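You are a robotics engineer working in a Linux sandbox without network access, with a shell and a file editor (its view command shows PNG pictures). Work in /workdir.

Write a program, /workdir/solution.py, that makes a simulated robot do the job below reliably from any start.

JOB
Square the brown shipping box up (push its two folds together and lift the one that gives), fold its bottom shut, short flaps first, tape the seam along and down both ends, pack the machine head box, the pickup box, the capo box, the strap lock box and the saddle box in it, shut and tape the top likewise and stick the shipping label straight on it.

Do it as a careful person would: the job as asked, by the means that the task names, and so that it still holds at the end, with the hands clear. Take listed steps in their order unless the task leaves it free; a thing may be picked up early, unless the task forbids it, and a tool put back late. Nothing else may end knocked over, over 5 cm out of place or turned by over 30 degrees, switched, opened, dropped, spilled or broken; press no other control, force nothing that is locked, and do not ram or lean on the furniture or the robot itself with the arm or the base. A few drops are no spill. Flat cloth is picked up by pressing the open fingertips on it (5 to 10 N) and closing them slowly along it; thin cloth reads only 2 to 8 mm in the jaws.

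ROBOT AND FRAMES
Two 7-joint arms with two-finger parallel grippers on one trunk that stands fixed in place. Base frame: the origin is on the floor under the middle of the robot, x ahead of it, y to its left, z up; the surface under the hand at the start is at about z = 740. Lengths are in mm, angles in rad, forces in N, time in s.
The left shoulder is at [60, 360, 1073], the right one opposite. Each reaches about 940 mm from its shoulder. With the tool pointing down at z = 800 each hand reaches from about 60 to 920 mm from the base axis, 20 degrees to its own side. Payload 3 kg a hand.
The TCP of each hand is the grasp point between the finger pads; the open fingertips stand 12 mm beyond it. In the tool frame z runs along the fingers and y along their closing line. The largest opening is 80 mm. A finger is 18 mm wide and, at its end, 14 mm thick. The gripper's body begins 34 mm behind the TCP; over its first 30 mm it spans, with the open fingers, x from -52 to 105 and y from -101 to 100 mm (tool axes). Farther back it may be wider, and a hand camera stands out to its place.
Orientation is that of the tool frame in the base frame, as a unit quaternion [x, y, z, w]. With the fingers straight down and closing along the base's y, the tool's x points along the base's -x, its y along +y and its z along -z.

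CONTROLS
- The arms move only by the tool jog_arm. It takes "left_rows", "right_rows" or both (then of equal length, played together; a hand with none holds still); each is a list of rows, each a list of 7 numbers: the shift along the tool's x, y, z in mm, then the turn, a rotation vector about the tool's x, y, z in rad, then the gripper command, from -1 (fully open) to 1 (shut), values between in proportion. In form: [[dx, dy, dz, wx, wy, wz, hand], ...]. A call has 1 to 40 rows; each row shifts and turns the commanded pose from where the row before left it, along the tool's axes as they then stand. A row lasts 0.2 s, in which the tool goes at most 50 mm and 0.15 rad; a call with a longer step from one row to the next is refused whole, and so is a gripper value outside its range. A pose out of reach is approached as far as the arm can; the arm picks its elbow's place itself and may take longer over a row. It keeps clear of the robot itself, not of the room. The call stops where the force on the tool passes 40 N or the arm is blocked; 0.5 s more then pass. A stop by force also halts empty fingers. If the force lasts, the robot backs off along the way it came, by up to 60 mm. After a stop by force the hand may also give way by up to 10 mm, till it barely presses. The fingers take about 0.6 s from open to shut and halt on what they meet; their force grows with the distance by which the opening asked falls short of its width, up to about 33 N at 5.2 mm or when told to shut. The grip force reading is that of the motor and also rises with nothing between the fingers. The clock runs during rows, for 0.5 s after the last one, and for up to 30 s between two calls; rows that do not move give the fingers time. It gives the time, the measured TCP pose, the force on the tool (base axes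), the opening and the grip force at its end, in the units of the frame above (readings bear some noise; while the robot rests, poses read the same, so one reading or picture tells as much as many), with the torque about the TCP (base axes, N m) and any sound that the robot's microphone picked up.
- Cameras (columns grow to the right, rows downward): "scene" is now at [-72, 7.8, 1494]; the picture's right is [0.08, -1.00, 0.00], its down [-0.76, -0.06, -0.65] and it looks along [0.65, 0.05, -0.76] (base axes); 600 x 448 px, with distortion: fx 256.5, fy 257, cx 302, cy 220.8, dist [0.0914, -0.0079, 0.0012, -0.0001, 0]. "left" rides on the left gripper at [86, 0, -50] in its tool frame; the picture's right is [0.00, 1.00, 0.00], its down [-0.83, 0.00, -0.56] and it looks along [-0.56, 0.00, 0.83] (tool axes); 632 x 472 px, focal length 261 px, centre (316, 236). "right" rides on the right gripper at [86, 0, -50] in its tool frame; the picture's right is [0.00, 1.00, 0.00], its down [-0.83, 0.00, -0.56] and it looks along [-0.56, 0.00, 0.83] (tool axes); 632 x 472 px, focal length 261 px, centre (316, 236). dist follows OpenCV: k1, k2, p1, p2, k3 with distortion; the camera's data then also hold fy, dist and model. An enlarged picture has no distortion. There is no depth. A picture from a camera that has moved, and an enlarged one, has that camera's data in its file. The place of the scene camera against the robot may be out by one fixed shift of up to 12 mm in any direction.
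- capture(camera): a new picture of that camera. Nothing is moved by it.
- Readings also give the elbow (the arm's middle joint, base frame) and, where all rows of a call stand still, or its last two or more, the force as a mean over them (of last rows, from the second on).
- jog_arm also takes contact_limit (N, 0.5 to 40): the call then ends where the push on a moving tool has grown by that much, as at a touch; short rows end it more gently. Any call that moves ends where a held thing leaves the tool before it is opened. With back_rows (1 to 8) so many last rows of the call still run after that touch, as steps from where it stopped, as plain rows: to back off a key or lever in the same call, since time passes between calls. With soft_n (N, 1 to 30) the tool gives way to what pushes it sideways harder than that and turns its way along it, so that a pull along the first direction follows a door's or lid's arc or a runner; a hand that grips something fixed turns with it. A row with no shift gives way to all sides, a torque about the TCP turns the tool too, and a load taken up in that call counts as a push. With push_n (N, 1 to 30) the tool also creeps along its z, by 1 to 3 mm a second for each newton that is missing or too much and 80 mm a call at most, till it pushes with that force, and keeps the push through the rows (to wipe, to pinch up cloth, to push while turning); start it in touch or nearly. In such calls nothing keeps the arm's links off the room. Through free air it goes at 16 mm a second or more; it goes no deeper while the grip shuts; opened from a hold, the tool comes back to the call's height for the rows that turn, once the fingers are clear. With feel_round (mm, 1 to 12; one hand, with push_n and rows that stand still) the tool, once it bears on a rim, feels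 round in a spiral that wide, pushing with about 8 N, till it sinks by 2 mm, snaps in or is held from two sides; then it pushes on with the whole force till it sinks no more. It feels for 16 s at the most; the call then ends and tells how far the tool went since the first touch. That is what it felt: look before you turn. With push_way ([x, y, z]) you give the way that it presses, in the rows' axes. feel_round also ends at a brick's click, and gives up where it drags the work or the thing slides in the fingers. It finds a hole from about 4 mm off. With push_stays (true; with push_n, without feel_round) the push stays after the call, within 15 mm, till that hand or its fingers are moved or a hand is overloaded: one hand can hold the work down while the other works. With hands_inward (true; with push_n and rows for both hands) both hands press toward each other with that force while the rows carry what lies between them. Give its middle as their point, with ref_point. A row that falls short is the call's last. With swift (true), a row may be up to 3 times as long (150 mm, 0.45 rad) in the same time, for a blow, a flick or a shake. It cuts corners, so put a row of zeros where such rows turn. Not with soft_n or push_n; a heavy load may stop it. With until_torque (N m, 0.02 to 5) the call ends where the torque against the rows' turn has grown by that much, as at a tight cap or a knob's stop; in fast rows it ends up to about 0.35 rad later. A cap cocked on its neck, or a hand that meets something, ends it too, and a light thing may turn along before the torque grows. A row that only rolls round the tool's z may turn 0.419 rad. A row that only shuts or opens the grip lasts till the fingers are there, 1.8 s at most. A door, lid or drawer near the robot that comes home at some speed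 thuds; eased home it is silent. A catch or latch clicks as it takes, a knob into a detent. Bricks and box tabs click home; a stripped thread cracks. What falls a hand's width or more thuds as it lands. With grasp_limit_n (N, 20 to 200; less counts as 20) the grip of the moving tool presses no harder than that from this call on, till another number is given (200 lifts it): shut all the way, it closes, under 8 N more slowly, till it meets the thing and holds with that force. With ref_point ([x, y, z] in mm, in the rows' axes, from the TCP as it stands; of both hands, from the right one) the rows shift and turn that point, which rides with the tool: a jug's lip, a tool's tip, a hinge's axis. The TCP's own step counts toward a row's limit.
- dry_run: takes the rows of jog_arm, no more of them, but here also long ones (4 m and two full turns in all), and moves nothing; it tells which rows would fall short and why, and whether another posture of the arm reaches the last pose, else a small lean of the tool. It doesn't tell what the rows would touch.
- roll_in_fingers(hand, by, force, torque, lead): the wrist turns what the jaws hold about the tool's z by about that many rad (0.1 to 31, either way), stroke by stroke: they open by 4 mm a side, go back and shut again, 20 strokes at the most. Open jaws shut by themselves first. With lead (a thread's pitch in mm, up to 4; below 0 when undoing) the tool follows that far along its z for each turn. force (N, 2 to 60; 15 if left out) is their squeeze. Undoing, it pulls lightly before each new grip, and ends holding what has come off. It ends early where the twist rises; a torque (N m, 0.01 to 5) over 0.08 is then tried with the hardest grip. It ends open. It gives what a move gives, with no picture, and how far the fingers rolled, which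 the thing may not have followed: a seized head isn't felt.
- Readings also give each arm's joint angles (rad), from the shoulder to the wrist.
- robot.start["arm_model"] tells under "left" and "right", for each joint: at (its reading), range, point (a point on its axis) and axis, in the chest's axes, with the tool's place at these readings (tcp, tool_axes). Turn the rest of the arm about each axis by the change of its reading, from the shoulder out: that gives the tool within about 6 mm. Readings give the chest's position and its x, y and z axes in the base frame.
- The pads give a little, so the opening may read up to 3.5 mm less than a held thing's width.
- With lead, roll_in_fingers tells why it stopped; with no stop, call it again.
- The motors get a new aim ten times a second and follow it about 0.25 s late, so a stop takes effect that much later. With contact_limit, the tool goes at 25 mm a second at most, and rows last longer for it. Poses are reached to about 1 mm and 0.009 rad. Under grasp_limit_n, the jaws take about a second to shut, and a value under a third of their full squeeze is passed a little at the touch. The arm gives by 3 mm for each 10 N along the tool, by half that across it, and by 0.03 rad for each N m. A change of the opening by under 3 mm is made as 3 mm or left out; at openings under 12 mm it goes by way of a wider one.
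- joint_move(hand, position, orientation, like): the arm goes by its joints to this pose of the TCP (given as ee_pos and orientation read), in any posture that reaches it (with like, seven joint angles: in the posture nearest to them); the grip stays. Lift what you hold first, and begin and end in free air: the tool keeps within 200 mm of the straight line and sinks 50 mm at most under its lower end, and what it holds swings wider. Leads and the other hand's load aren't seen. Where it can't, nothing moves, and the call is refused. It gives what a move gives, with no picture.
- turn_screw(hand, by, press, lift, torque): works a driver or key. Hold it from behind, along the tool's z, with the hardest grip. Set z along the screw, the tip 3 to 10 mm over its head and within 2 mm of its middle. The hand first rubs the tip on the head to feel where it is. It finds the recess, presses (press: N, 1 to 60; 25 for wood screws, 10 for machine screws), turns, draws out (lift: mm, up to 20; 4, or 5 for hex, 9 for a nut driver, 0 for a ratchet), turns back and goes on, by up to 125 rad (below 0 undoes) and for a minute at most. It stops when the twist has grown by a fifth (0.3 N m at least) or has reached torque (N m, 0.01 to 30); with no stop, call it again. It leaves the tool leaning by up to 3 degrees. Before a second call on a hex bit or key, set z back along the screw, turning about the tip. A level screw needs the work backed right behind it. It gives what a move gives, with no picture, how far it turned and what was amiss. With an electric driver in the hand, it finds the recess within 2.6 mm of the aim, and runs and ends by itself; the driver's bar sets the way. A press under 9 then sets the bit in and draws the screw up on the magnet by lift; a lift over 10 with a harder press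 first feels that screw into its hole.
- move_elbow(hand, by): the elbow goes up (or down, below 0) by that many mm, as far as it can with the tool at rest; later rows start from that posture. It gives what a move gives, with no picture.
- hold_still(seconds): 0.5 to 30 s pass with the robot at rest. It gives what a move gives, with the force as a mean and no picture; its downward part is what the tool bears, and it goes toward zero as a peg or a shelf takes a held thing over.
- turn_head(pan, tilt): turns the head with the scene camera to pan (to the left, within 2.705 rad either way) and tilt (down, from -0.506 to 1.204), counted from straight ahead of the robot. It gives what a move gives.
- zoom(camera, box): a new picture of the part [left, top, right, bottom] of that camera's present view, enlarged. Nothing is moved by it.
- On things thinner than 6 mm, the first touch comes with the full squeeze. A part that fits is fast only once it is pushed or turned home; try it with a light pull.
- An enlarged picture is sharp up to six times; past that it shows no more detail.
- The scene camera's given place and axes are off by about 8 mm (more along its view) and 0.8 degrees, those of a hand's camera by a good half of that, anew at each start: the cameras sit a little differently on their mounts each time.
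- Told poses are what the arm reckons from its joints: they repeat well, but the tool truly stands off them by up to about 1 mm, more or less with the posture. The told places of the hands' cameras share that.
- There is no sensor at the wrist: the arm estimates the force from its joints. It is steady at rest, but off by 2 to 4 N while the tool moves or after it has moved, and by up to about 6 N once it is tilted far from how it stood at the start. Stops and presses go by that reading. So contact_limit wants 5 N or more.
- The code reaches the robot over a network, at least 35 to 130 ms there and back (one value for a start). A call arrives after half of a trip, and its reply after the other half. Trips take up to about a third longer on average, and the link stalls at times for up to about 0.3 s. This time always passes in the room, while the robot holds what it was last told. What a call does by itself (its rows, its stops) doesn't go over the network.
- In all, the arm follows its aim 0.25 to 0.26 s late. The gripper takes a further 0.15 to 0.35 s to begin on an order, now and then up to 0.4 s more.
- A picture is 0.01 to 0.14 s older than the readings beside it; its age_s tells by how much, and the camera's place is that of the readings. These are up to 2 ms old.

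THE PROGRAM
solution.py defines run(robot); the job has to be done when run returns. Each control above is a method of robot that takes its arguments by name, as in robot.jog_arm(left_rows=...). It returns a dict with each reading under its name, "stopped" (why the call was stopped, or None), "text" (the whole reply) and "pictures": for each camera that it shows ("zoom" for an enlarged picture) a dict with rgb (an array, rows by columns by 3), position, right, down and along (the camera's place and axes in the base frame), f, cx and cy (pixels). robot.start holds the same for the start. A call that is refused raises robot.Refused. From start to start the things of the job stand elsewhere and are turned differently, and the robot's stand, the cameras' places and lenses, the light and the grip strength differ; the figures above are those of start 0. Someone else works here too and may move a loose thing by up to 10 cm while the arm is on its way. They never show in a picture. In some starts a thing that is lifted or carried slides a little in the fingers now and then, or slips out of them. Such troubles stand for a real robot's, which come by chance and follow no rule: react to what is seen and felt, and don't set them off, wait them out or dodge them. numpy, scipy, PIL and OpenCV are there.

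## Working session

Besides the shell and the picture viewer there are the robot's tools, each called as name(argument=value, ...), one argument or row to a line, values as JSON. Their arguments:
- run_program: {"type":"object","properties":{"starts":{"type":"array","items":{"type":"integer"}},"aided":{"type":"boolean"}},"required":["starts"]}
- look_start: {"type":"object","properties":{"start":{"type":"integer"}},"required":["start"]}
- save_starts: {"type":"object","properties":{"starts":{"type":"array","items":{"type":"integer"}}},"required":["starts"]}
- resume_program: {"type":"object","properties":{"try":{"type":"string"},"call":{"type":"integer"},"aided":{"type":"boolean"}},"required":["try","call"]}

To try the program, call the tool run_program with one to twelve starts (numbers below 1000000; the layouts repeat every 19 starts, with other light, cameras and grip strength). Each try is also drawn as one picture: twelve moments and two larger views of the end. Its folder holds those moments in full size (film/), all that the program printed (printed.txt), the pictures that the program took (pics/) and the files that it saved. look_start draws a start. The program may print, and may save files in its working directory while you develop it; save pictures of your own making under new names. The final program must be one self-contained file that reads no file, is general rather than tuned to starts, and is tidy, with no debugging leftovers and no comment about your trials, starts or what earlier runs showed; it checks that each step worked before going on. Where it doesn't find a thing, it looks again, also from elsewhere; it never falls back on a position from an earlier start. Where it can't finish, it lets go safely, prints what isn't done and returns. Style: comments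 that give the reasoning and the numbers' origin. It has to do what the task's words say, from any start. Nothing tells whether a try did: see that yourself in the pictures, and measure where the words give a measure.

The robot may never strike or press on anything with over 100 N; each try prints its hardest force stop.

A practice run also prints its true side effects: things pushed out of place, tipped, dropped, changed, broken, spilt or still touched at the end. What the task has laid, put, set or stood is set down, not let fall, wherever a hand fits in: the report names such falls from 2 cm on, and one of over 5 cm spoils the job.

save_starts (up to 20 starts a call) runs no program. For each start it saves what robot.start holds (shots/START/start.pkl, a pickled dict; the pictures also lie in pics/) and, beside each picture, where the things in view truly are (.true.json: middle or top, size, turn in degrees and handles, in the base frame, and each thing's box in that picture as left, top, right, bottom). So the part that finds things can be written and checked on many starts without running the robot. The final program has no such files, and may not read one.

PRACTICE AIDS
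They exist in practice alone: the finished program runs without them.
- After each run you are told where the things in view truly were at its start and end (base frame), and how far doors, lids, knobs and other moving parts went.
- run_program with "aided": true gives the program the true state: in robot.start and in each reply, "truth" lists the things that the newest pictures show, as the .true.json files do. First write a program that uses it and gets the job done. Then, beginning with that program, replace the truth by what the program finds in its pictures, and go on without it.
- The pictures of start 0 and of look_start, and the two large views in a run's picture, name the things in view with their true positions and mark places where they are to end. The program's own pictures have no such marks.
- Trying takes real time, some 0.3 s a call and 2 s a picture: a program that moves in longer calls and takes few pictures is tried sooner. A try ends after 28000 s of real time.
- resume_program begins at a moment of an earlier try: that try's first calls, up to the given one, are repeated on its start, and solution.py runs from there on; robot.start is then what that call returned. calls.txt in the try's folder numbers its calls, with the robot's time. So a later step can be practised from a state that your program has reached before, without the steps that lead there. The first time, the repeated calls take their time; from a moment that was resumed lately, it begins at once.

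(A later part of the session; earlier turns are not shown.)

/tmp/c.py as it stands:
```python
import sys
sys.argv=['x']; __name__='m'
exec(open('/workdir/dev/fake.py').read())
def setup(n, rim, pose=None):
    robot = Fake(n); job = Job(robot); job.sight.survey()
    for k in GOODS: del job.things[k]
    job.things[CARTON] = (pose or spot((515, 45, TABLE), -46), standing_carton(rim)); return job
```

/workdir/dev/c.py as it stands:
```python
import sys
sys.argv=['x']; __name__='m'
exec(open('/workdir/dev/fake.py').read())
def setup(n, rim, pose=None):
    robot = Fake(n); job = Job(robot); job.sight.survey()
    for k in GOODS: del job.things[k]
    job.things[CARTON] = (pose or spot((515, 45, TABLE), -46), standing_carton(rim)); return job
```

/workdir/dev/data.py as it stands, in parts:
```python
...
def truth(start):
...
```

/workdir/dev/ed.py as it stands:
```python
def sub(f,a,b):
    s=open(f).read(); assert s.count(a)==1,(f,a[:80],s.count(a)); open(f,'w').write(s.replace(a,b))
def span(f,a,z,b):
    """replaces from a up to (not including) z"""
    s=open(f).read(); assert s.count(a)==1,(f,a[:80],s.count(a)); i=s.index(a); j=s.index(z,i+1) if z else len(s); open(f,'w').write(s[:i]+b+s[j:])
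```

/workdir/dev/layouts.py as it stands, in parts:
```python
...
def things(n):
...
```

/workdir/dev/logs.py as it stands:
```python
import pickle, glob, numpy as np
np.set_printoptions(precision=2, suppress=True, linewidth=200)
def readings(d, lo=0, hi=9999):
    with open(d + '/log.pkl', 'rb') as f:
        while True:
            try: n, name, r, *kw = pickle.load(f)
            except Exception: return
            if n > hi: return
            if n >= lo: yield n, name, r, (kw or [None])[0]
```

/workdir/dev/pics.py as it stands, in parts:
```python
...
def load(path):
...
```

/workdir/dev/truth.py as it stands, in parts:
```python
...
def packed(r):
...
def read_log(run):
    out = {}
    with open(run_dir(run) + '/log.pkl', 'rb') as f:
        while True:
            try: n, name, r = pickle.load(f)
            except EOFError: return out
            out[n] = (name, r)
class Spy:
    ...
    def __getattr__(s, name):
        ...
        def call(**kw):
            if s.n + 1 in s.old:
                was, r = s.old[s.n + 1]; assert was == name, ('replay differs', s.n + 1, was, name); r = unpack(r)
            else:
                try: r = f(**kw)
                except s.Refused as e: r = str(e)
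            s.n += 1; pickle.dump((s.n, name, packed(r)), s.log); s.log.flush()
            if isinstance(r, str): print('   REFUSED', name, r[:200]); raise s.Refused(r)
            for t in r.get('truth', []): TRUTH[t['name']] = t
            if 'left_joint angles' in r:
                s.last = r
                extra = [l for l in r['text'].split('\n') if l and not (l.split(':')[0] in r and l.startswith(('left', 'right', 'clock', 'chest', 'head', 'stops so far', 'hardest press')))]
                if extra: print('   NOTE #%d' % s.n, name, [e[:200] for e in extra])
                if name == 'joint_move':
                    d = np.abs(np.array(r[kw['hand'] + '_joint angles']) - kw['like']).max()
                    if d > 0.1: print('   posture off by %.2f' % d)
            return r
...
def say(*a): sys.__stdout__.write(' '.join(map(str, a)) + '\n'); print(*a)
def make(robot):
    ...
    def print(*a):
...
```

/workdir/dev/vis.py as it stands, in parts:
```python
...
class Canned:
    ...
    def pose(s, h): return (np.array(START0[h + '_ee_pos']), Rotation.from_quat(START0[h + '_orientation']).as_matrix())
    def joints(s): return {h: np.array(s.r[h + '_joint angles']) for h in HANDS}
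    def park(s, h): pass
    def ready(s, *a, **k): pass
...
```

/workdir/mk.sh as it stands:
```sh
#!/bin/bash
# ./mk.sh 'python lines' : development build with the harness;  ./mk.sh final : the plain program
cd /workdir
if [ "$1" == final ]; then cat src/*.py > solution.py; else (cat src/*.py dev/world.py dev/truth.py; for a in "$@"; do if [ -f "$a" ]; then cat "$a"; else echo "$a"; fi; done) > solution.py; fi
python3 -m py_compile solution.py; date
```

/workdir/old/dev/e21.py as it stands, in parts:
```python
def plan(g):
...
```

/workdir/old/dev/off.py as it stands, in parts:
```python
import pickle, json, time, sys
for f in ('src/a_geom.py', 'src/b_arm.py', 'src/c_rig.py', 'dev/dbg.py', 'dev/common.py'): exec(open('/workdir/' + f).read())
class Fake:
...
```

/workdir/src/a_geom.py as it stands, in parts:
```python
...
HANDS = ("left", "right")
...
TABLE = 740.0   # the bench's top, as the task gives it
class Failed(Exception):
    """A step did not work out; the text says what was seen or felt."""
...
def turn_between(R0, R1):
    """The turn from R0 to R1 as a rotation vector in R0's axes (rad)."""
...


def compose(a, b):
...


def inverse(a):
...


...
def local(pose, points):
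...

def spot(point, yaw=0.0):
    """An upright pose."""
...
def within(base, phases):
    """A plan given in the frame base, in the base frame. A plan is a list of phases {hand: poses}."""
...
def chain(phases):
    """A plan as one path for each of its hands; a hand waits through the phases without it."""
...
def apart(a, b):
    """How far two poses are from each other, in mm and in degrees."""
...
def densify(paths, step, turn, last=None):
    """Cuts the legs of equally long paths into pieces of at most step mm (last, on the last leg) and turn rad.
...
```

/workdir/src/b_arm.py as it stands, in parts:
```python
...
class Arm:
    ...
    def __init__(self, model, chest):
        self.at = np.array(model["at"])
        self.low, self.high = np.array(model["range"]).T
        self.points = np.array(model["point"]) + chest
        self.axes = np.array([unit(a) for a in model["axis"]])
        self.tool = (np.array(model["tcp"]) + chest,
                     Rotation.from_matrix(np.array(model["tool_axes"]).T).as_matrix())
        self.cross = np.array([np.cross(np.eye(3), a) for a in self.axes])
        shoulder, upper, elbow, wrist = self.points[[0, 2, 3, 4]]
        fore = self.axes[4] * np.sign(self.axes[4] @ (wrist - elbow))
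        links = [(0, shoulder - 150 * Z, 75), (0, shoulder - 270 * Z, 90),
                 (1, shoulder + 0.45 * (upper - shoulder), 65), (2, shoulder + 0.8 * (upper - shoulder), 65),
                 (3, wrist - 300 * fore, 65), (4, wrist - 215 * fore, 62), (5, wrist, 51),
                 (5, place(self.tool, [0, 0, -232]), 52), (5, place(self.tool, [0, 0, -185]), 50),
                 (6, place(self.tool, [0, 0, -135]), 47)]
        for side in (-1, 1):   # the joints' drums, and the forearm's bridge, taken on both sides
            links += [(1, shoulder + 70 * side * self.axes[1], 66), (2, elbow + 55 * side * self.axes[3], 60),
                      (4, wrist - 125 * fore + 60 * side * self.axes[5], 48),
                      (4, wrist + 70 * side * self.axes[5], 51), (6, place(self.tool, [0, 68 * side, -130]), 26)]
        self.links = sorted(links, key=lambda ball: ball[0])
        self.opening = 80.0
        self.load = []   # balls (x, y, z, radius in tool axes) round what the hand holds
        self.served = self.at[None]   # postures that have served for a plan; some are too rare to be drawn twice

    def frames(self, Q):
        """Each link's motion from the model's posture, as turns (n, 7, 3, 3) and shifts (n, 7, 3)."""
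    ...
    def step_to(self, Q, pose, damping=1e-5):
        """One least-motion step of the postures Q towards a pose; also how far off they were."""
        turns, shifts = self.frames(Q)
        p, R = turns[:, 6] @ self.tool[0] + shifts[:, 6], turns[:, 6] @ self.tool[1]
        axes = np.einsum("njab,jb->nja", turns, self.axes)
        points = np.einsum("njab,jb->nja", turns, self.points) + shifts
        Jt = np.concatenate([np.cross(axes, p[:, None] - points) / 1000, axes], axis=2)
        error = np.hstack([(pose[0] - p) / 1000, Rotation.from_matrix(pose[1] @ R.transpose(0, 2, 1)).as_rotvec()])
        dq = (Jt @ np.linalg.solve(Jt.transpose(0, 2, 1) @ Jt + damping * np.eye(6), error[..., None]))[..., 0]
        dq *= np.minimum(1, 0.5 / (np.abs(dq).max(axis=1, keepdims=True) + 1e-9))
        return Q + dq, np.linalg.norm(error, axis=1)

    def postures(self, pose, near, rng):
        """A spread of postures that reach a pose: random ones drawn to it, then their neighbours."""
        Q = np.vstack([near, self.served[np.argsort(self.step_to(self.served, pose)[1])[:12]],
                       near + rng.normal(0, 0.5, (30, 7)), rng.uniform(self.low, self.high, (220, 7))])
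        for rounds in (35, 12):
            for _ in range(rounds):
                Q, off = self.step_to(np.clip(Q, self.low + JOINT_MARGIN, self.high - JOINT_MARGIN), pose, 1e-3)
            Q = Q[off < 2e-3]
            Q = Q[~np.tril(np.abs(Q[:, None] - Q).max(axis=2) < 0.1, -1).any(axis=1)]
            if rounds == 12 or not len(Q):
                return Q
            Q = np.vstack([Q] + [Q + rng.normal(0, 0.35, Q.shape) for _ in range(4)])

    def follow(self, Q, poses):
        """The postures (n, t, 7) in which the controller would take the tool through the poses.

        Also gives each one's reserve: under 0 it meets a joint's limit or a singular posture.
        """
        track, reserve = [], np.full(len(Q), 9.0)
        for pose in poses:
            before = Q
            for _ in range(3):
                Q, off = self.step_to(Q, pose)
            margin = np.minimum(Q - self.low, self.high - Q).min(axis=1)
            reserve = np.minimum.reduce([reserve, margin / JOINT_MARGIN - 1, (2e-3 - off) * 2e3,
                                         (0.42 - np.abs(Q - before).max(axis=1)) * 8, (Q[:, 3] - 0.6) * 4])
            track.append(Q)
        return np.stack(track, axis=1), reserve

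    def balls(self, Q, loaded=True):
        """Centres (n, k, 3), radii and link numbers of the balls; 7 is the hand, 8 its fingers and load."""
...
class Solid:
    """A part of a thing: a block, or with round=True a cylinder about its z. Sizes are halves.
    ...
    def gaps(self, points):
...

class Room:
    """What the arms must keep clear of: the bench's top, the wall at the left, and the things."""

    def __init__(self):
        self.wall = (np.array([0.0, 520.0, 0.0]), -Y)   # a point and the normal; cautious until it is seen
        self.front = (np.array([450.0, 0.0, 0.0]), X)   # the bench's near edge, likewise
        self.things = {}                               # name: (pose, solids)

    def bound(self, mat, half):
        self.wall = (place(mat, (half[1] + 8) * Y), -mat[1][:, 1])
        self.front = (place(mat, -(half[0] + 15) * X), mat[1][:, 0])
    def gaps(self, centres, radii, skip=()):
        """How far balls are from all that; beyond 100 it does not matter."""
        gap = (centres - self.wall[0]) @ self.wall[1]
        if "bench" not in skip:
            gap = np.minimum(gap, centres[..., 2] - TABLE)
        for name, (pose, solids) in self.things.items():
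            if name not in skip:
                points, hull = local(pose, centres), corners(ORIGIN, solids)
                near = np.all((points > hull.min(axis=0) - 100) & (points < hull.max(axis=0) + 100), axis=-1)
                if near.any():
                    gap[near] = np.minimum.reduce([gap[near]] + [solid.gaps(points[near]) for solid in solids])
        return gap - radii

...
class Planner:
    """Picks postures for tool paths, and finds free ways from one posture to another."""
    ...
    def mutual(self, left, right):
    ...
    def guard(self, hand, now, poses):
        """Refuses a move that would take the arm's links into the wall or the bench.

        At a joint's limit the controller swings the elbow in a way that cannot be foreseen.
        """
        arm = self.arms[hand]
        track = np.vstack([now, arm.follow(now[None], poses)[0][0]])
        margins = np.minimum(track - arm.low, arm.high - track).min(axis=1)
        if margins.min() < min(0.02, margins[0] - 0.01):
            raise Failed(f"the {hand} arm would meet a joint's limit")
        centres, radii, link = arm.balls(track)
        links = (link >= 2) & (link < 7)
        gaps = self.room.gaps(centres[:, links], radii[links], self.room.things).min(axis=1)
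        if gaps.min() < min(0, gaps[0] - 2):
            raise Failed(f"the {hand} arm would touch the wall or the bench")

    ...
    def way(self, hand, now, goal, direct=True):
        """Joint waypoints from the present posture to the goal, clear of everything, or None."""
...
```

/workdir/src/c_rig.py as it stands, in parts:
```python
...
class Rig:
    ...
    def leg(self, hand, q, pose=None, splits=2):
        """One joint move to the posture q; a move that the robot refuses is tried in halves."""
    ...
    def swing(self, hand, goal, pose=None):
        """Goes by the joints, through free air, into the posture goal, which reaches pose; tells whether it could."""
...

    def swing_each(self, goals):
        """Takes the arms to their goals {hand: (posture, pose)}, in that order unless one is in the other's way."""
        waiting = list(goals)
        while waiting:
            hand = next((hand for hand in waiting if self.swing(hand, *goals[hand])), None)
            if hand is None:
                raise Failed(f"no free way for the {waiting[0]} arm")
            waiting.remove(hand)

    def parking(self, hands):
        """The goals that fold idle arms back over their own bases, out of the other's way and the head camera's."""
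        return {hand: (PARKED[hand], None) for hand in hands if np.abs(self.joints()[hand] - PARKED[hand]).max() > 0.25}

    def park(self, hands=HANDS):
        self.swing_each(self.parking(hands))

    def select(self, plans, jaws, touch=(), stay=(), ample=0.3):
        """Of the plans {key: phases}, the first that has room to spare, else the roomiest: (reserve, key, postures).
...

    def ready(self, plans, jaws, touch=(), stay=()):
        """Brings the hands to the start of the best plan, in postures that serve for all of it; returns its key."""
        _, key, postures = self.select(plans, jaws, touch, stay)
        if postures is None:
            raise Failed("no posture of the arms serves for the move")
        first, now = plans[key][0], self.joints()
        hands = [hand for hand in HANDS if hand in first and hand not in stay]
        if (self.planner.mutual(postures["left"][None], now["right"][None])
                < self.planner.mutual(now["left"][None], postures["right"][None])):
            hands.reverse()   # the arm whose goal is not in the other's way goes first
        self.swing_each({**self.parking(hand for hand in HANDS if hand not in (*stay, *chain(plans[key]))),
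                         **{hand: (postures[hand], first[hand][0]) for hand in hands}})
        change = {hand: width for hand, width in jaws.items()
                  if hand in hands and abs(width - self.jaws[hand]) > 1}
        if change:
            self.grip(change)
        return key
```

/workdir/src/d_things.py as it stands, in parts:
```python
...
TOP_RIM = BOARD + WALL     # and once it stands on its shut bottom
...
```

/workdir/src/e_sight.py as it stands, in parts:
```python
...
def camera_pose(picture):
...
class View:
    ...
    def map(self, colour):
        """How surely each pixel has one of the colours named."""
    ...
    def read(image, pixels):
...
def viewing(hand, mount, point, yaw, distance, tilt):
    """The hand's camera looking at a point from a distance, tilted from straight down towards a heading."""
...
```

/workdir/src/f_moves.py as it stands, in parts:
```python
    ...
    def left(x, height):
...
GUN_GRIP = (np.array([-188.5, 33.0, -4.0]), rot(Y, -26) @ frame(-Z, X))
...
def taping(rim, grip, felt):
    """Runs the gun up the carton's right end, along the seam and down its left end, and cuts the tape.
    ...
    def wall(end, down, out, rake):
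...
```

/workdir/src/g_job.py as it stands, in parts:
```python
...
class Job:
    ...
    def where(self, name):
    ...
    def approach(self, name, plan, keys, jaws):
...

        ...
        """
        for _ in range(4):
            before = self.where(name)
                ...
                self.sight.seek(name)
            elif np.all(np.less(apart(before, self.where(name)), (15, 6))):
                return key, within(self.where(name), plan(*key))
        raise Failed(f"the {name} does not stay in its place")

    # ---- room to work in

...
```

```bash
cd /workdir; cat > /tmp/j3.py <<'E'
exec(open('/workdir/dev/c.py').read()); exec(open('/workdir/dev/logs.py').read())
d = '/workdir/runs/084_start60'; st = pickle.load(open(d + '/step_00.pkl', 'rb'))['start']; P = Planner(st, Room()); arm = P.arms['right']
R = {n: r for n, name, r, _ in readings(d, 507, 524) if 'left_joint angles' in r}
for n in (509, 515, 516, 524): print(n, np.array(R[n]['right_joint angles']))
carton = spot((511, 51, TABLE), -46); rel = local(carton, R[509]['right_ee_pos']); nom = taping(TOP_RIM, GUN_GRIP, np.zeros(3)); print(rel, nom[0]['right'][0][0])
for tag, q, first, grip in (('nominal', R[509], 0, GUN_GRIP), ('from 524', R[524], 2, GUN_GRIP)):
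    q = np.array(q['right_joint angles']); here = arm.pose(q)
    ph = taping(TOP_RIM, grip, np.zeros(3)); base = compose(here, inverse(ph[max(first - 1, 0)]['right'][0]))
    poses = chain(within(base, ph[first:]))['right']; dense, legs = densify({'right': [here] + poses}, 30, 0.12)
    T, res = arm.follow(q[None], dense['right']); print(tag, res); print(T[0][::3])
E
python3 /tmp/j3.py
```

```text
509 [-0.98  1.46  1.23  1.97 -1.31  0.04  0.24]
515 [-0.97  1.45  1.22  1.97 -1.31  0.03  0.25]
516 [-0.77  1.1   0.95  2.   -1.26 -0.35  0.48]
524 [-0.71  1.03  0.89  2.04 -1.16 -0.42  0.43]
[288.9    4.05 201.4 ] [288.23   4.   201.14]
nominal [-7.42]
[[-0.98  1.46  1.23  1.97 -1.31  0.04  0.24]
 [-0.87  1.18  1.1   2.01 -1.41 -0.17  0.58]
 [-0.68  0.73  0.89  2.09 -1.21 -0.41  0.63]
 [-0.36  0.39  0.66  2.29 -0.74 -0.54  0.28]
 [-0.03  0.26  0.53  2.42 -0.29 -0.61 -0.07]
 [ 0.32  0.24  0.46  2.46  0.22 -0.68 -0.46]
 [ 0.63  0.31  0.43  2.37  0.69 -0.8  -0.88]
 [ 0.84  0.43  0.43  2.21  0.96 -0.94 -1.16]
 [ 1.04  0.61  0.41  1.97  1.13 -1.1  -1.44]
 [ 1.17  0.78  0.36  1.76  1.18 -1.23 -1.67]
 [ 1.27  0.94  0.31  1.6   1.18 -1.32 -1.82]
 [ 1.29  1.05  0.27  1.54  1.14 -1.34 -1.81]
 [ 1.21  0.96  0.31  1.7   1.1  -1.29 -1.6 ]
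 [ 1.05  0.76  0.4   1.94  1.04 -1.16 -1.32]]
from 524 [-7.77]
[[-0.73  0.96  0.93  2.08 -1.13 -0.42  0.46]
 [-0.64  0.68  0.88  2.19 -0.94 -0.5   0.4 ]
 [-0.35  0.38  0.7   2.35 -0.55 -0.61  0.12]
 [-0.03  0.28  0.6   2.45 -0.12 -0.68 -0.21]
 [ 0.29  0.29  0.55  2.45  0.33 -0.77 -0.56]
 [ 0.59  0.38  0.52  2.33  0.73 -0.9  -0.94]
 [ 0.8   0.51  0.51  2.15  0.96 -1.04 -1.2 ]
 [ 1.    0.69  0.48  1.89  1.1  -1.19 -1.47]
 [ 1.15  0.87  0.41  1.66  1.14 -1.3  -1.7 ]
 [ 1.26  1.04  0.34  1.46  1.14 -1.37 -1.87]
 [ 1.28  1.15  0.3   1.39  1.11 -1.39 -1.87]
 [ 1.19  1.05  0.35  1.57  1.07 -1.34 -1.65]
 [ 1.03  0.85  0.45  1.85  1.01 -1.24 -1.37]]
```

```bash
cd /workdir; cat >> /tmp/j3.py <<'E'
print('----')
q = np.array(R[509]['right_joint angles']); here = arm.pose(q); ph = taping(TOP_RIM, GUN_GRIP, np.zeros(3)); base = compose(here, inverse(ph[0]['right'][0]))
dense, legs = densify({'right': [here] + chain(within(base, ph))['right']}, 30, 0.12)
Q = arm.postures(here, q, np.random.default_rng(0)); Q = Q[np.abs(Q - q).max(1) < 1.2]; Q = Q[np.argsort(Q[:, 4])]
T, res = arm.follow(Q, dense['right'])
def sv(Q):
    turns, shifts = arm.frames(Q); p = turns[:, 6] @ arm.tool[0] + shifts[:, 6]; axes = np.einsum("njab,jb->nja", turns, arm.axes); pts = np.einsum("njab,jb->nja", turns, arm.points) + shifts
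    return np.linalg.svd(np.concatenate([np.cross(axes, p[:, None] - pts) / 1000, axes], axis=2), compute_uv=False)[:, -1]
for t, r in zip(T, res): print(t[0], '%.1f' % r, 'sv %.3f' % sv(t).min(), t[8], t[-1])
E
python3 /tmp/j3.py | sed -n '/----/,$p' | cut -c1-190
```

```text
----
[-0.63  1.06  0.8   1.66 -1.92 -0.46  1.27] -0.0 sv 0.046 [-0.96  1.12  1.38  2.05 -2.14  0.15  1.15] [ 0.21  0.87  1.23  2.14 -2.32  1.4   1.41]
[-1.02  1.6   1.31  1.95 -1.49  0.17  0.31] 0.0 sv 0.078 [-1.    1.32  1.47  2.1  -2.08  0.31  0.94] [ 0.16  0.99  1.3   2.15 -2.4   1.48  1.34]
[-0.98  1.46  1.23  1.97 -1.31  0.04  0.24] -7.4 sv 0.035 [-0.49  0.48  0.74  2.22 -0.91 -0.51  0.42] [ 1.14  0.84  0.41  1.77  1.13 -1.19 -1.43]
[-0.94  1.33  1.18  2.02 -0.99 -0.06  0.02] -7.7 sv 0.105 [-0.65  0.56  0.95  2.26 -0.74 -0.44  0.18] [ 1.08  0.87  0.5   1.76  1.09 -1.23 -1.46]
[-0.93  1.31  1.17  2.05 -0.88 -0.08 -0.08] -7.8 sv 0.105 [-0.69  0.59  1.01  2.28 -0.66 -0.42  0.08] [ 1.06  0.88  0.53  1.76  1.08 -1.24 -1.47]
[-0.93  1.29  1.18  2.07 -0.73 -0.1  -0.19] -7.9 sv 0.104 [-0.73  0.62  1.08  2.3  -0.55 -0.41 -0.05] [ 1.03  0.89  0.56  1.75  1.06 -1.26 -1.48]
[-0.93  1.27  1.19  2.09 -0.6  -0.11 -0.31] -8.1 sv 0.103 [-0.77  0.65  1.14  2.32 -0.44 -0.39 -0.18] [ 1.01  0.9   0.59  1.75  1.05 -1.28 -1.5 ]
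[-0.93  1.26  1.2   2.1  -0.47 -0.11 -0.42] -8.2 sv 0.105 [-0.79  0.68  1.2   2.33 -0.32 -0.39 -0.3 ] [ 0.98  0.92  0.63  1.75  1.03 -1.3  -1.51]
[-0.93  1.26  1.22  2.12 -0.36 -0.12 -0.52] -8.3 sv 0.106 [-0.81  0.71  1.24  2.34 -0.22 -0.38 -0.41] [ 0.96  0.93  0.65  1.74  1.02 -1.31 -1.52]
[-0.93  1.24  1.25  2.13 -0.14 -0.12 -0.72] -8.4 sv 0.112 [-0.83  0.76  1.31  2.34 -0.03 -0.38 -0.62] [ 0.93  0.95  0.7   1.74  0.99 -1.34 -1.55]
```

```bash
cd /workdir; PYTHONPATH=dev python3 - <<'E'
from ed import *
sub('dev/truth.py', "pickle.dump((s.n, name, packed(r)), s.log)", "pickle.dump((s.n, name, packed(r), kw), s.log)")
sub('dev/truth.py', "try: n, name, r = pickle.load(f)", "try: n, name, r, *_ = pickle.load(f)")
E
cat > /tmp/t.py <<'E'
def run(robot):
    job, _ = make(robot); g = job.rig; g.park(); arm = g.planner.arms['right']
    g.ready({(y, t): viewing('left', job.sight.mounts['left'], np.array([-60., 0, 1100]), y, 600, t) for t in (75, 65, 85) for y in (-150, -130, -165, -115)}, {})
    cv2.imwrite('back.png', robot.capture(camera='left')['pictures']['left']['rgb'][:, :, ::-1]); g.park()
    for q in ([-0.28, -0.73, 0.67, 2.48, -0.03, 1.45, -0.54], [-0.51, -0.99, 1.35, 2.25, -0.08, 1.14, -0.06], [-0.58, -1.05, 1.52, 2.19, -0.09, 1.06, 0.06]): print(g.leg('right', np.array(q), None, 0), g.joints()['right'])
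    here = g.pose('right')
    for q in ([-0.57, -1.13, 1.52, 2.21, -0.11, 1.01, 0.08], [-0.63, -1.12, 1.69, 2.14, -0.1, 0.98, 0.18], [-0.75, -1.24, 2.03, 2.03, -0.13, 0.83, 0.42]):
        b = arm.pose(np.array(q)); say(robot.dry_run(right_rows=[[*map(float, here[1].T @ (b[0] - here[0])), *map(float, turn_between(here[1], b[1])), -1]])['text'][:400])
    r = robot.move_elbow(hand='right', by=-80); say([l for l in r['text'].split('\n') if 'elbow' in l or 'stop' in l or 'joint' in l])
    r = robot.move_elbow(hand='right', by=-80); say([l for l in r['text'].split('\n') if 'elbow' in l or 'stop' in l or 'joint' in l])
E
./mk.sh 'SAVE=False' /tmp/t.py
```

```text
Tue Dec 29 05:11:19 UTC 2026
```

run_program(
  starts=[62],
  aided=true,
)

```text
start 62: the program ran to its end; ended at 22 s after 16 calls; force stops 0; side effects: none; picture: runs/085_start62/film.png
truly, at the start (base frame, mm): machine head box middle [466.0, 447.0, 759.0], turned 77.0 degrees; brown shipping box inside top [503.0, 169.0, 829.0], turned -111.0 degrees; pickup box middle [367.0, 376.0, 758.0], turned -101.0 degrees; capo box middle [723.0, 410.0, 754.0], turned -135.0 degrees; strap lock box middle [612.0, 436.0, 755.0], turned -180.0 degrees; saddle box middle [782.0, 246.0, 752.0], turned 165.0 degrees; shipping label middle [750.0, -374.0, 815.0], turned -52.0 degrees; brown shipping box back wall middle [484.0, -7.0, 752.0], turned to 178.0 degrees (shut 90.0, open 0.0); brown shipping box back top flap middle [572.0, -40.0, 752.0], turned to 0.0 degrees (shut 90.0, open 0.0); brown shipping box back bottom flap middle [396.0, 26.0, 752.0], turned to 0.0 degrees (shut 90.0, open 0.0); red tape gun middle [602.0, -175.0, 769.0], turned -2.0 degrees; brown shipping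 box left bottom flap middle [470.0, 213.0, 749.0], turned to 0.0 degrees (shut 90.0, open 0.0); brown shipping box front top flap middle [633.0, 120.0, 742.0], turned to 0.0 degrees (shut 90.0, open 0.0); brown shipping box left wall middle [555.0, 181.0, 749.0], turned to 2.0 degrees (shut 90.0, open 0.0); brown shipping box front bottom flap middle [456.0, 187.0, 742.0], turned to 0.0 degrees (shut 90.0, open 0.0); brown shipping box left top flap middle [640.0, 149.0, 749.0], turned to 0.0 degrees (shut 90.0, open 0.0)
truly, at the end (base frame, mm): machine head box middle [466.0, 447.0, 759.0], turned 77.0 degrees; brown shipping box inside top [503.0, 169.0, 829.0], turned -111.0 degrees; pickup box middle [367.0, 376.0, 758.0], turned -101.0 degrees; capo box middle [723.0, 410.0, 754.0], turned -135.0 degrees; saddle box middle [782.0, 246.0, 752.0], turned 165.0 degrees; shipping label middle [750.0, -374.0, 815.0], turned -52.0 degrees; brown shipping box back bottom flap middle [396.0, 26.0, 752.0], turned to 0.0 degrees (shut 90.0, open 0.0); brown shipping box back wall middle [484.0, -7.0, 752.0], turned to 178.0 degrees (shut 90.0, open 0.0); brown shipping box front bottom flap middle [456.0, 187.0, 742.0], turned to 0.0 degrees (shut 90.0, open 0.0); brown shipping box back top flap middle [572.0, -40.0, 752.0], turned to 0.0 degrees (shut 90.0, open 0.0); brown shipping box left bottom flap middle [470.0, 213.0, 749.0], turned to 0.0 degrees (shut 90.0, open 0.0); brown shipping box left wall middle [555.0, 181.0, 749.0], turned to 2.0 degrees (shut 90.0, open 0.0); brown shipping box front top flap middle [633.0, 120.0, 742.0], turned to 0.0 degrees (shut 90.0, open 0.0); brown shipping box left top flap middle [640.0, 149.0, 749.0], turned to 0.0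 degrees (shut 90.0, open 0.0); red tape gun middle [602.0, -175.0, 769.0], turned -2.0 degrees
truly, parts that move: brown shipping box back wall turns from 90 (shut) to 0 (open) degrees: 178 at the start, 178 to 178 on the way, 178 at the end; brown shipping box back top flap turns from 90 (shut) to 0 (open) degrees: 0 at the start, 0 to 0 on the way, 0 at the end; brown shipping box back bottom flap turns from 90 (shut) to 0 (open) degrees: 0 at the start, 0 to 0 on the way, 0 at the end; brown shipping box left bottom flap turns from 90 (shut) to 0 (open) degrees: 0 at the start, 0 to 0 on the way, 0 at the end; brown shipping box front top flap turns from 90 (shut) to 0 (open) degrees: 0 at the start, 0 to 0 on the way, 0 at the end; brown shipping box left wall turns from 90 (shut) to 0 (open) degrees: 2 at the start, 2 to 2 on the way, 2 at the end; brown shipping box front bottom flap turns from 90 (shut) to 0 (open) degrees: 0 at the start, 0 to 0 on the way, 0 at the end; brown shipping box left top flap turns from 90 (shut) to 0 (open) degrees: 0 at the start, 0 to 0 on the way, 0 at the end
every row is in reach
every row is in reach
every row is in reach
['left_joint angles: [0.094, -1.098, 0.002, 2.648, 0.005, 1.553, 0.094]', 'left_elbow: [-183.1, 383.0, 1290.1]', 'right_joint angles: [-0.581, -1.044, 1.522, 2.189, -0.096, 1.061, 0.063]', 'right_elbow: [-122.1, -142.0, 1235.2]']
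['left_joint angles: [0.094, -1.098, 0.002, 2.648, 0.005, 1.553, 0.094]', 'left_elbow: [-183.1, 383.0, 1290.1]', 'right_joint angles: [-0.581, -1.045, 1.522, 2.189, -0.096, 1.061, 0.063]', 'right_elbow: [-122.1, -142.0, 1235.2]']
```

View /workdir/runs/085_start62/back.png

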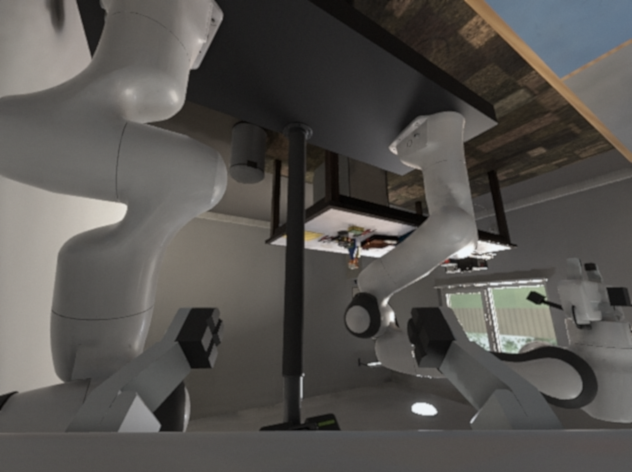

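```bash
cd /workdir; cat > /tmp/j2.py <<'E'
exec(open('/workdir/dev/c.py').read()); exec(open('/workdir/dev/logs.py').read())
p = next(r for n, name, r, _ in readings('/workdir/runs/085_start62') if name == 'capture')['pictures']['left']; eye, Rc = camera_pose(p)
def ray(u, v): return Rc @ np.array([(u - p['cx']) / p['f'], (v - p['cy']) / p['f'], 1])
for u, v in ((297, 131), (282, 131), (312, 131), (430, 133)): d = ray(u, v); print((eye + d * (745 - eye[2]) / d[2]).round())
base = eye + ray(297, 131) * (745 - eye[2]) / ray(297, 131)[2]; dist = np.linalg.norm((base - eye)[:2])
for u, v in ((283, 370), (303, 370), (293, 425), (260, 430), (340, 420)): d = ray(u, v); print(u, v, (eye + d * dist / np.linalg.norm(d[:2])).round())
A = pickle.load(open('/tmp/rep_start62/args.pkl', 'rb')); st = pickle.load(open('/workdir/runs/084_start62/step_00.pkl', 'rb'))['start']; P = Planner(st, Room())
for mx in (-60, -90, -120):
    out = []
    for n, name, kw, was, r in A:
        if name == 'joint_move' and 85 <= n <= 102:
            c, rad, link = P.arms['right'].balls(np.array([kw['like']])); out.append(('R' if isinstance(r, str) else 'ok') + '%.0f' % (np.hypot(c[0, :, 0] - mx, c[0, :, 1]) - rad).min())
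    print(mx, *out)
E
python3 /tmp/j2.py
```

```text
Traceback (most recent call last):
  File "/tmp/j2.py", line 2, in <module>
    p = next(r for n, name, r, _ in readings('/workdir/runs/085_start62') if name == 'capture')['pictures']['left']; eye, Rc = camera_pose(p)
        ~~~~^^^^^^^^^^^^^^^^^^^^^^^^^^^^^^^^^^^^^^^^^^^^^^^^^^^^^^^^^^^^^^^^^^^^^^^^^^^^^^^^^^^
StopIteration
```

```bash
cd /workdir; ls runs/085_start62/pics | tail -3; python3 - <<'E'
s=open('/tmp/j2.py').read()
s=s.replace("""p = next(r for n, name, r, _ in readings('/workdir/runs/085_start62') if name == 'capture')['pictures']['left'];""", "import json; p = json.load(open(sorted(glob.glob('/workdir/runs/085_start62/pics/*left.json'))[-1]));")
open('/tmp/j2.py','w').write(s)
E
python3 /tmp/j2.py
```

```text
000_scene.png
008_left.json
008_left.png
[-176.   -1.  745.]
[-198.   38.  745.]
[-153.  -40.  745.]
[  18. -357.  745.]
283 370 [-184.   18. 1402.]
303 370 [-164.  -25. 1403.]
293 425 [-173.   -6. 1516.]
260 430 [-201.   61. 1522.]
340 420 [-120.  -98. 1506.]
-60 ok3 R-35 R-42 ok-26 R-42 R-19 R-25 R-26 R-26 R-29 R-29 ok-57 R-35 R-50 R-56 R-43 R-44 R-58
-90 ok9 R-50 R-46 ok-23 R-46 R-33 R-31 R-28 R-42 R-35 R-30 ok-28 R-50 R-39 R-33 R-23 R-42 R-36
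-120 ok26 R-28 R-21 ok-3 R-21 R-23 R-15 R-10 R-28 R-17 R-11 ok2 R-28 R-11 R-4 R-19 R-16 R-7
```

```bash
cd /workdir; sed -i 's/for mx in (-60, -90, -120)/for mx in (-150, -176)/' /tmp/j2.py; python3 /tmp/j2.py | tail -2
```

```text
-150 ok48 R1 R8 ok23 R8 R0 R10 R15 R-2 R9 R15 ok32 R1 R18 R26 R-0 R13 R23
-176 ok69 R26 R34 ok47 R34 R24 R34 R40 R23 R34 R39 ok48 R26 R44 R46 R22 R39 R49
```

```bash
cd /workdir; PYTHONPATH=dev python3 - <<'E'
from ed import *
B='src/b_arm.py'; C='src/c_rig.py'
sub(B, '''class Room:
    """What the arms must keep clear of: the bench's top, the wall at the left, and the things."""
''', '''# The head and its mast as a hand's camera sees them, with the 25 mm that the robot itself keeps from them.
HEAD = [Solid((-176, 0, 1130), (45, 45, 390), round=True), Solid((-120, 0, 1505), (75, 110, 45))]


class Room:
    """What the arms must keep clear of: the robot's head, the bench's top, the wall at the left, and the things."""
''')
sub(B, '''        gap = (centres - self.wall[0]) @ self.wall[1]
''', '''        gap, behind = (centres - self.wall[0]) @ self.wall[1], centres[..., 0] < 100
        gap[behind] = np.minimum.reduce([gap[behind]] + [solid.gaps(centres[behind]) for solid in HEAD])
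''')
sub(B, '''would touch the wall or the bench")''', '''would touch the wall, the bench or the head")''')
sub(B, '''"""Refuses a move that would take the arm's links into the wall or the bench.''', '''"""Refuses a move that would take the arm's links into the wall, the bench or the head.''')
sub(B, '''        """One least-motion step of the postures Q towards a pose; also how far off they were."""''',
 '''        """One least-motion step of the postures Q towards a pose; also how far off they were, and J times its transpose."""''')
sub(B, '''        dq = (Jt @ np.linalg.solve(Jt.transpose(0, 2, 1) @ Jt + damping * np.eye(6), error[..., None]))[..., 0]
''', '''        square = Jt.transpose(0, 2, 1) @ Jt
        dq = (Jt @ np.linalg.solve(square + damping * np.eye(6), error[..., None]))[..., 0]
''')
sub(B, '''np.linalg.norm(error, axis=1)

''', '''np.linalg.norm(error, axis=1), square

''')
sub(B, '''Q, off = self.step_to(np.clip''', '''Q, off, _ = self.step_to(np.clip''')
sub(B, '''            Q = Q[off < 2e-3]
''', '''            Q = Q[(off < 2e-3) & np.all(np.abs(Q[:, None] - self.shunned).max(axis=2) > 0.25, axis=1)]
''')
sub(B, '''are too rare to be drawn twice
''', '''are too rare to be drawn twice
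        self.shunned = np.zeros((0, 7))   # and those that have not
''')
sub(B, '''                Q, off = self.step_to(Q, pose)
''', '''                Q, off, square = self.step_to(Q, pose)
            ease = np.sqrt(np.abs(np.linalg.eigvalsh(square)[:, 0]))   # the tool's least speed for 1 rad/s of the joints
''')
sub(B, '''(Q[:, 3] - 0.6) * 4])''', '''(Q[:, 3] - 0.6) * 4,
                                         ease / 0.05 - 1])''')
sub(B, '''        Also gives each one's reserve: under 0 it meets a joint's limit or a singular posture.
''', '''        Also gives each one's reserve: under 0 it nears a joint's limit, or a singular posture, at which the
        least difference sends the arm another way; at -1 it meets them.
''')
span(C, '''    def swing_each(self, goals):''', '''    def parking(''', '''    def swing_each(self, goals):
        """Takes the arms to their goals {hand: (posture, pose)}, in that order unless one is in the other's way.

        Returns those that found no way.
        """
        waiting = list(goals)
        while hand := next((hand for hand in waiting if self.swing(hand, *goals[hand])), None):
            waiting.remove(hand)
        return waiting

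''')
sub(C, '''        self.swing_each(self.parking(hands))
''', '''        if self.swing_each(self.parking(hands)):
            raise Failed("there is no free way for the arms")
''')
span(C, '''    def ready(self, plans''', '''        change = {hand''', '''    def unfit(self, phases):
        """The arms that cannot play a plan from the postures they are in; the left one, till it begins afresh."""
        afresh = next((k for k, phase in enumerate(phases) if k and isinstance(phase, Afresh)), None)
        paths = {hand: [self.aim[hand]] + [pose for phase in part for pose in phase.get(hand, [])]
                 for hand, part in zip(HANDS, (phases[:afresh], phases))}
        return [hand for hand, poses in paths.items() if poses[1:] and self.planner.arms[hand].follow(
            self.joints()[hand][None], densify({hand: poses}, 30, 0.12)[0][hand])[1] < -0.8]

    def ready(self, plans, jaws, touch=(), stay=()):
        """Brings the hands to the start of the best plan, in postures that serve for all of it; returns its key."""
        for attempt in range(5):
            _, key, postures = self.select(plans, jaws, touch, stay)
            if postures is None or attempt == 4:
                raise Failed("no posture of the arms serves for the move")
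            first, now = plans[key][0], self.joints()
            hands = [hand for hand in HANDS if hand in first and hand not in stay]
            if (self.planner.mutual(postures["left"][None], now["right"][None])
                    < self.planner.mutual(now["left"][None], postures["right"][None])):
                hands.reverse()   # the arm whose goal is not in the other's way goes first
            goals = {**self.parking(hand for hand in HANDS if hand not in (*stay, *chain(plans[key]))),
                     **{hand: (postures[hand], first[hand][0]) for hand in hands}}
            amiss = self.swing_each(goals) or self.unfit(plans[key])
            if not amiss:
                break
            for hand in amiss:
                self.planner.arms[hand].shunned = np.vstack([self.planner.arms[hand].shunned, postures[hand]])
''')
sub('src/g_job.py', '''            elif np.all(np.less(apart(before, self.where(name)), (15, 6))):
                return key, within(self.where(name), plan(*key))
''', '''            elif np.all(np.less(apart(before, self.where(name)), (15, 6))):
                phases = within(self.where(name), plan(*key))
                if not self.rig.unfit(phases):
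                    return key, phases
''')
E
grep -n "step_to" dev/*.py | cut -c1-100; awk '/^== step 6/,/Could not/' runs/084_start67/trace.txt | grep -v "feel(" | cut -c1-170 | tail -9;  echo; awk '/^== step 15/,/== step 16/' runs/084_start59/trace.txt | grep -v "feel(" | cut -c1-190 | head -34
```

```text
   374 #197 go(1, 10)                          l F[ 1.4 -0.7 19.5] d[0.2 0.1 7.3] w79.0 | r F[ 1.   3.3 -8.2] d[ 0.2 -0.5  0.4] w22.0
   NOTE #205 jog_arm ['heard: rip, rip']
   393 #206 laid = {"near end": go(2, 5)}      l F[-0.3  1.  19.6] d[0.2 0.  7.3] w79.1 | r F[ 2.9  2.1 -8.4] d[-0.4 -0.5  0.7] w22.0
   NOTE #209 jog_arm ['heard: rip']
   NOTE #211 jog_arm ['heard: rip']
   402 #211 go(3, 6)                           l F[ 0.4  1.  19. ] d[0.1 0.  7.3] w79.1 | r F[2.8 1.7 3.6] d[-0.4 -0.6  3.1] w22.0
   403 #212 move({"left": over["left"]}, step= l F[ 1.3 -0.3 -1.2] d[-0.3  0.2  0.2] w79.9
   plan None -9.0
Could not tape its bottom: no posture of the arms serves for the move.

== step 15 at call 568, clock 1093, real 2693: tape its top
   plan () 1.5
  1114 #577 key = self.ready({key: within(befo r F[-0.5  5.   2. ] d[ 0.3 -0.4 -0.2] w50.3
   look #580 tape gun slr share 0.78 of 2186 moved [ 0.2 -1.9] 0.2  ERR [0.6 1.4] -0.1  5s
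  1118 #581 move(chain([over, near]))          r F[-0.2  3.   1.7] d[ 0.1 -0.1  0.3] w50.3
  1120 #582 move(down, contact_limit=12)       r F[-1.9  4.6  3.8] d[-0.7  0.6  1.1] w50.3
  1122 #583 if not take({"right": HANDLE_WIDTH r F[-1.2  1.5  4. ] d[-0.4  0.3  0.9] w22.1
   NOTE #584 jog_arm ['stopped in row 7 (right hand): the held thing left the tool; the commanded pose is now the measured one']
  1124 #584 move(lift, step=20)                r F[-1.9  2.8  1.6] d[0. 0. 0.] w0.0
Could not tape its top: stopped in row 7 (right hand): the held thing left the tool; the commanded pose is now the measured one.
   look #590 tape gun s share 0.73 of 865 moved [ -9.3 -28.3] 1.8  no truth  2s
   plan () 1.5
  1142 #594 key = self.ready({key: within(befo r F[-0.1  2.9  0.5] d[-0.3 -0.3 -0.1] w50.0
   look #597 tape gun slr share 0.74 of 2243 moved [-0.1 -2.3] 0.1  ERR [0.6 1.7] 0.0  4s
  1146 #598 move(chain([over, near]))          r F[-0.2  4.9  1.8] d[0.4 0.2 0.4] w50.0
  1148 #599 move(down, contact_limit=12)       r F[-1.7  2.   5.5] d[-1.5  0.2  0.6] w50.0
  1150 #600 if not take({"right": HANDLE_WIDTH r F[-0.3  2.8  1. ] d[-0.5  0.4  0.3] w22.1
  1153 #601 move(lift, step=20)                r F[-1.9  3.2 -3.5] d[ 0.  -0.4  0.3] w22.1
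   plan (-40, 40) 0.1
   posture off by 0.12
   look #609 carton sl share 0.54 of 1173 moved [-0.3 -0.3] -0.5  ERR [0.9 0.8] 0.5 BOX [424.0, 38.0, 792.0] y137.0 t90 bbf:90 btf:41.1 fbf:90 ftf:41.1 ltf:86.7 lw:89.8 rtf:86.7 rw:89.8 4s
   held #612 tape gun shift [ 2.1 -0.   8.8] turn [-0.  -2.4 -0. ] ERR [-0.6  0.2 -2.1]
  1180 #613 move(chain([over, down]), step=12, l F[ 0.2 -1.9 21.9] d[0.4 0.6 6. ] w78.9 | r F[-1.4  3.7 -4.3] d[-0.  -0.2  0.4] w22.1
  1182 #614 go(1, 10)                          l F[ 0.3 -1.4 20.5] d[0.4 0.6 5.8] w78.9 | r F[-1.   4.2 -4.9] d[-0.4 -0.4  0.1] w22.1
   NOTE #620 jog_arm ['heard: rip']
   NOTE #621 jog_arm ['heard: snap, rip, rip']
  1199 #622 laid = {"near end": go(2, 5)}      l F[ 0.4 -1.9 20.7] d[0.4 0.6 5.8] w78.9 | r F[-0.4  4.3 -5.1] d[ 0.1  0.6 -0.7] w22.1
   NOTE #626 jog_arm ['heard: rip']
   NOTE #627 jog_arm ['heard: rip']
  1206 #627 go(3, 6)                           l F[ 0.3 -1.6 20.5] d[0.4 0.6 5.8] w78.9 | r F[-0.1  1.8  4.6] d[-0.7 -0.1  2.1] w22.1
  1208 #628 move({"left": over["left"]}, step= l F[-0.8 -1.2  0.2] d[-0.5  0.2 -0.1] w79.9
   plan (-40, 40) 0.4
  1219 #632 move(down, step=15, last=GENTLY)   l F[-4.6  1.  15.4] d[0.  0.  5.9] w79.6 | r F[-1.   6.   2.1] d[-1.1  0.3  2. ] w22.1
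   NOTE #633 jog_arm ['heard: rip, rip, rip, rip, rip']
```

```bash
cd /workdir; ls; wc -l src/*; cat mk.sh; ls runs | tail -20
```

```text
__pycache__
dev
mk.sh
old
pics
runs
shots
solution.py
src
start0
   155 src/a_geom.py
   378 src/b_arm.py
   209 src/c_rig.py
    98 src/d_things.py
   431 src/e_sight.py
   347 src/f_moves.py
   552 src/g_job.py
     9 src/h_run.py
  2179 total
#!/bin/bash
# ./mk.sh 'python lines' : development build with the harness;  ./mk.sh final : the plain program
cd /workdir
if [ "$1" == final ]; then cat src/*.py > solution.py; else (cat src/*.py dev/world.py dev/truth.py; for a in "$@"; do if [ -f "$a" ]; then cat "$a"; else echo "$a"; fi; done) > solution.py; fi
python3 -m py_compile solution.py; date
080_start52
081_start44
081_start46
081_start48
081_start52
082_start48
083_start52
084_start57
084_start58
084_start59
084_start60
084_start61
084_start62
084_start63
084_start64
084_start65
084_start66
084_start67
084_start68
085_start62
```

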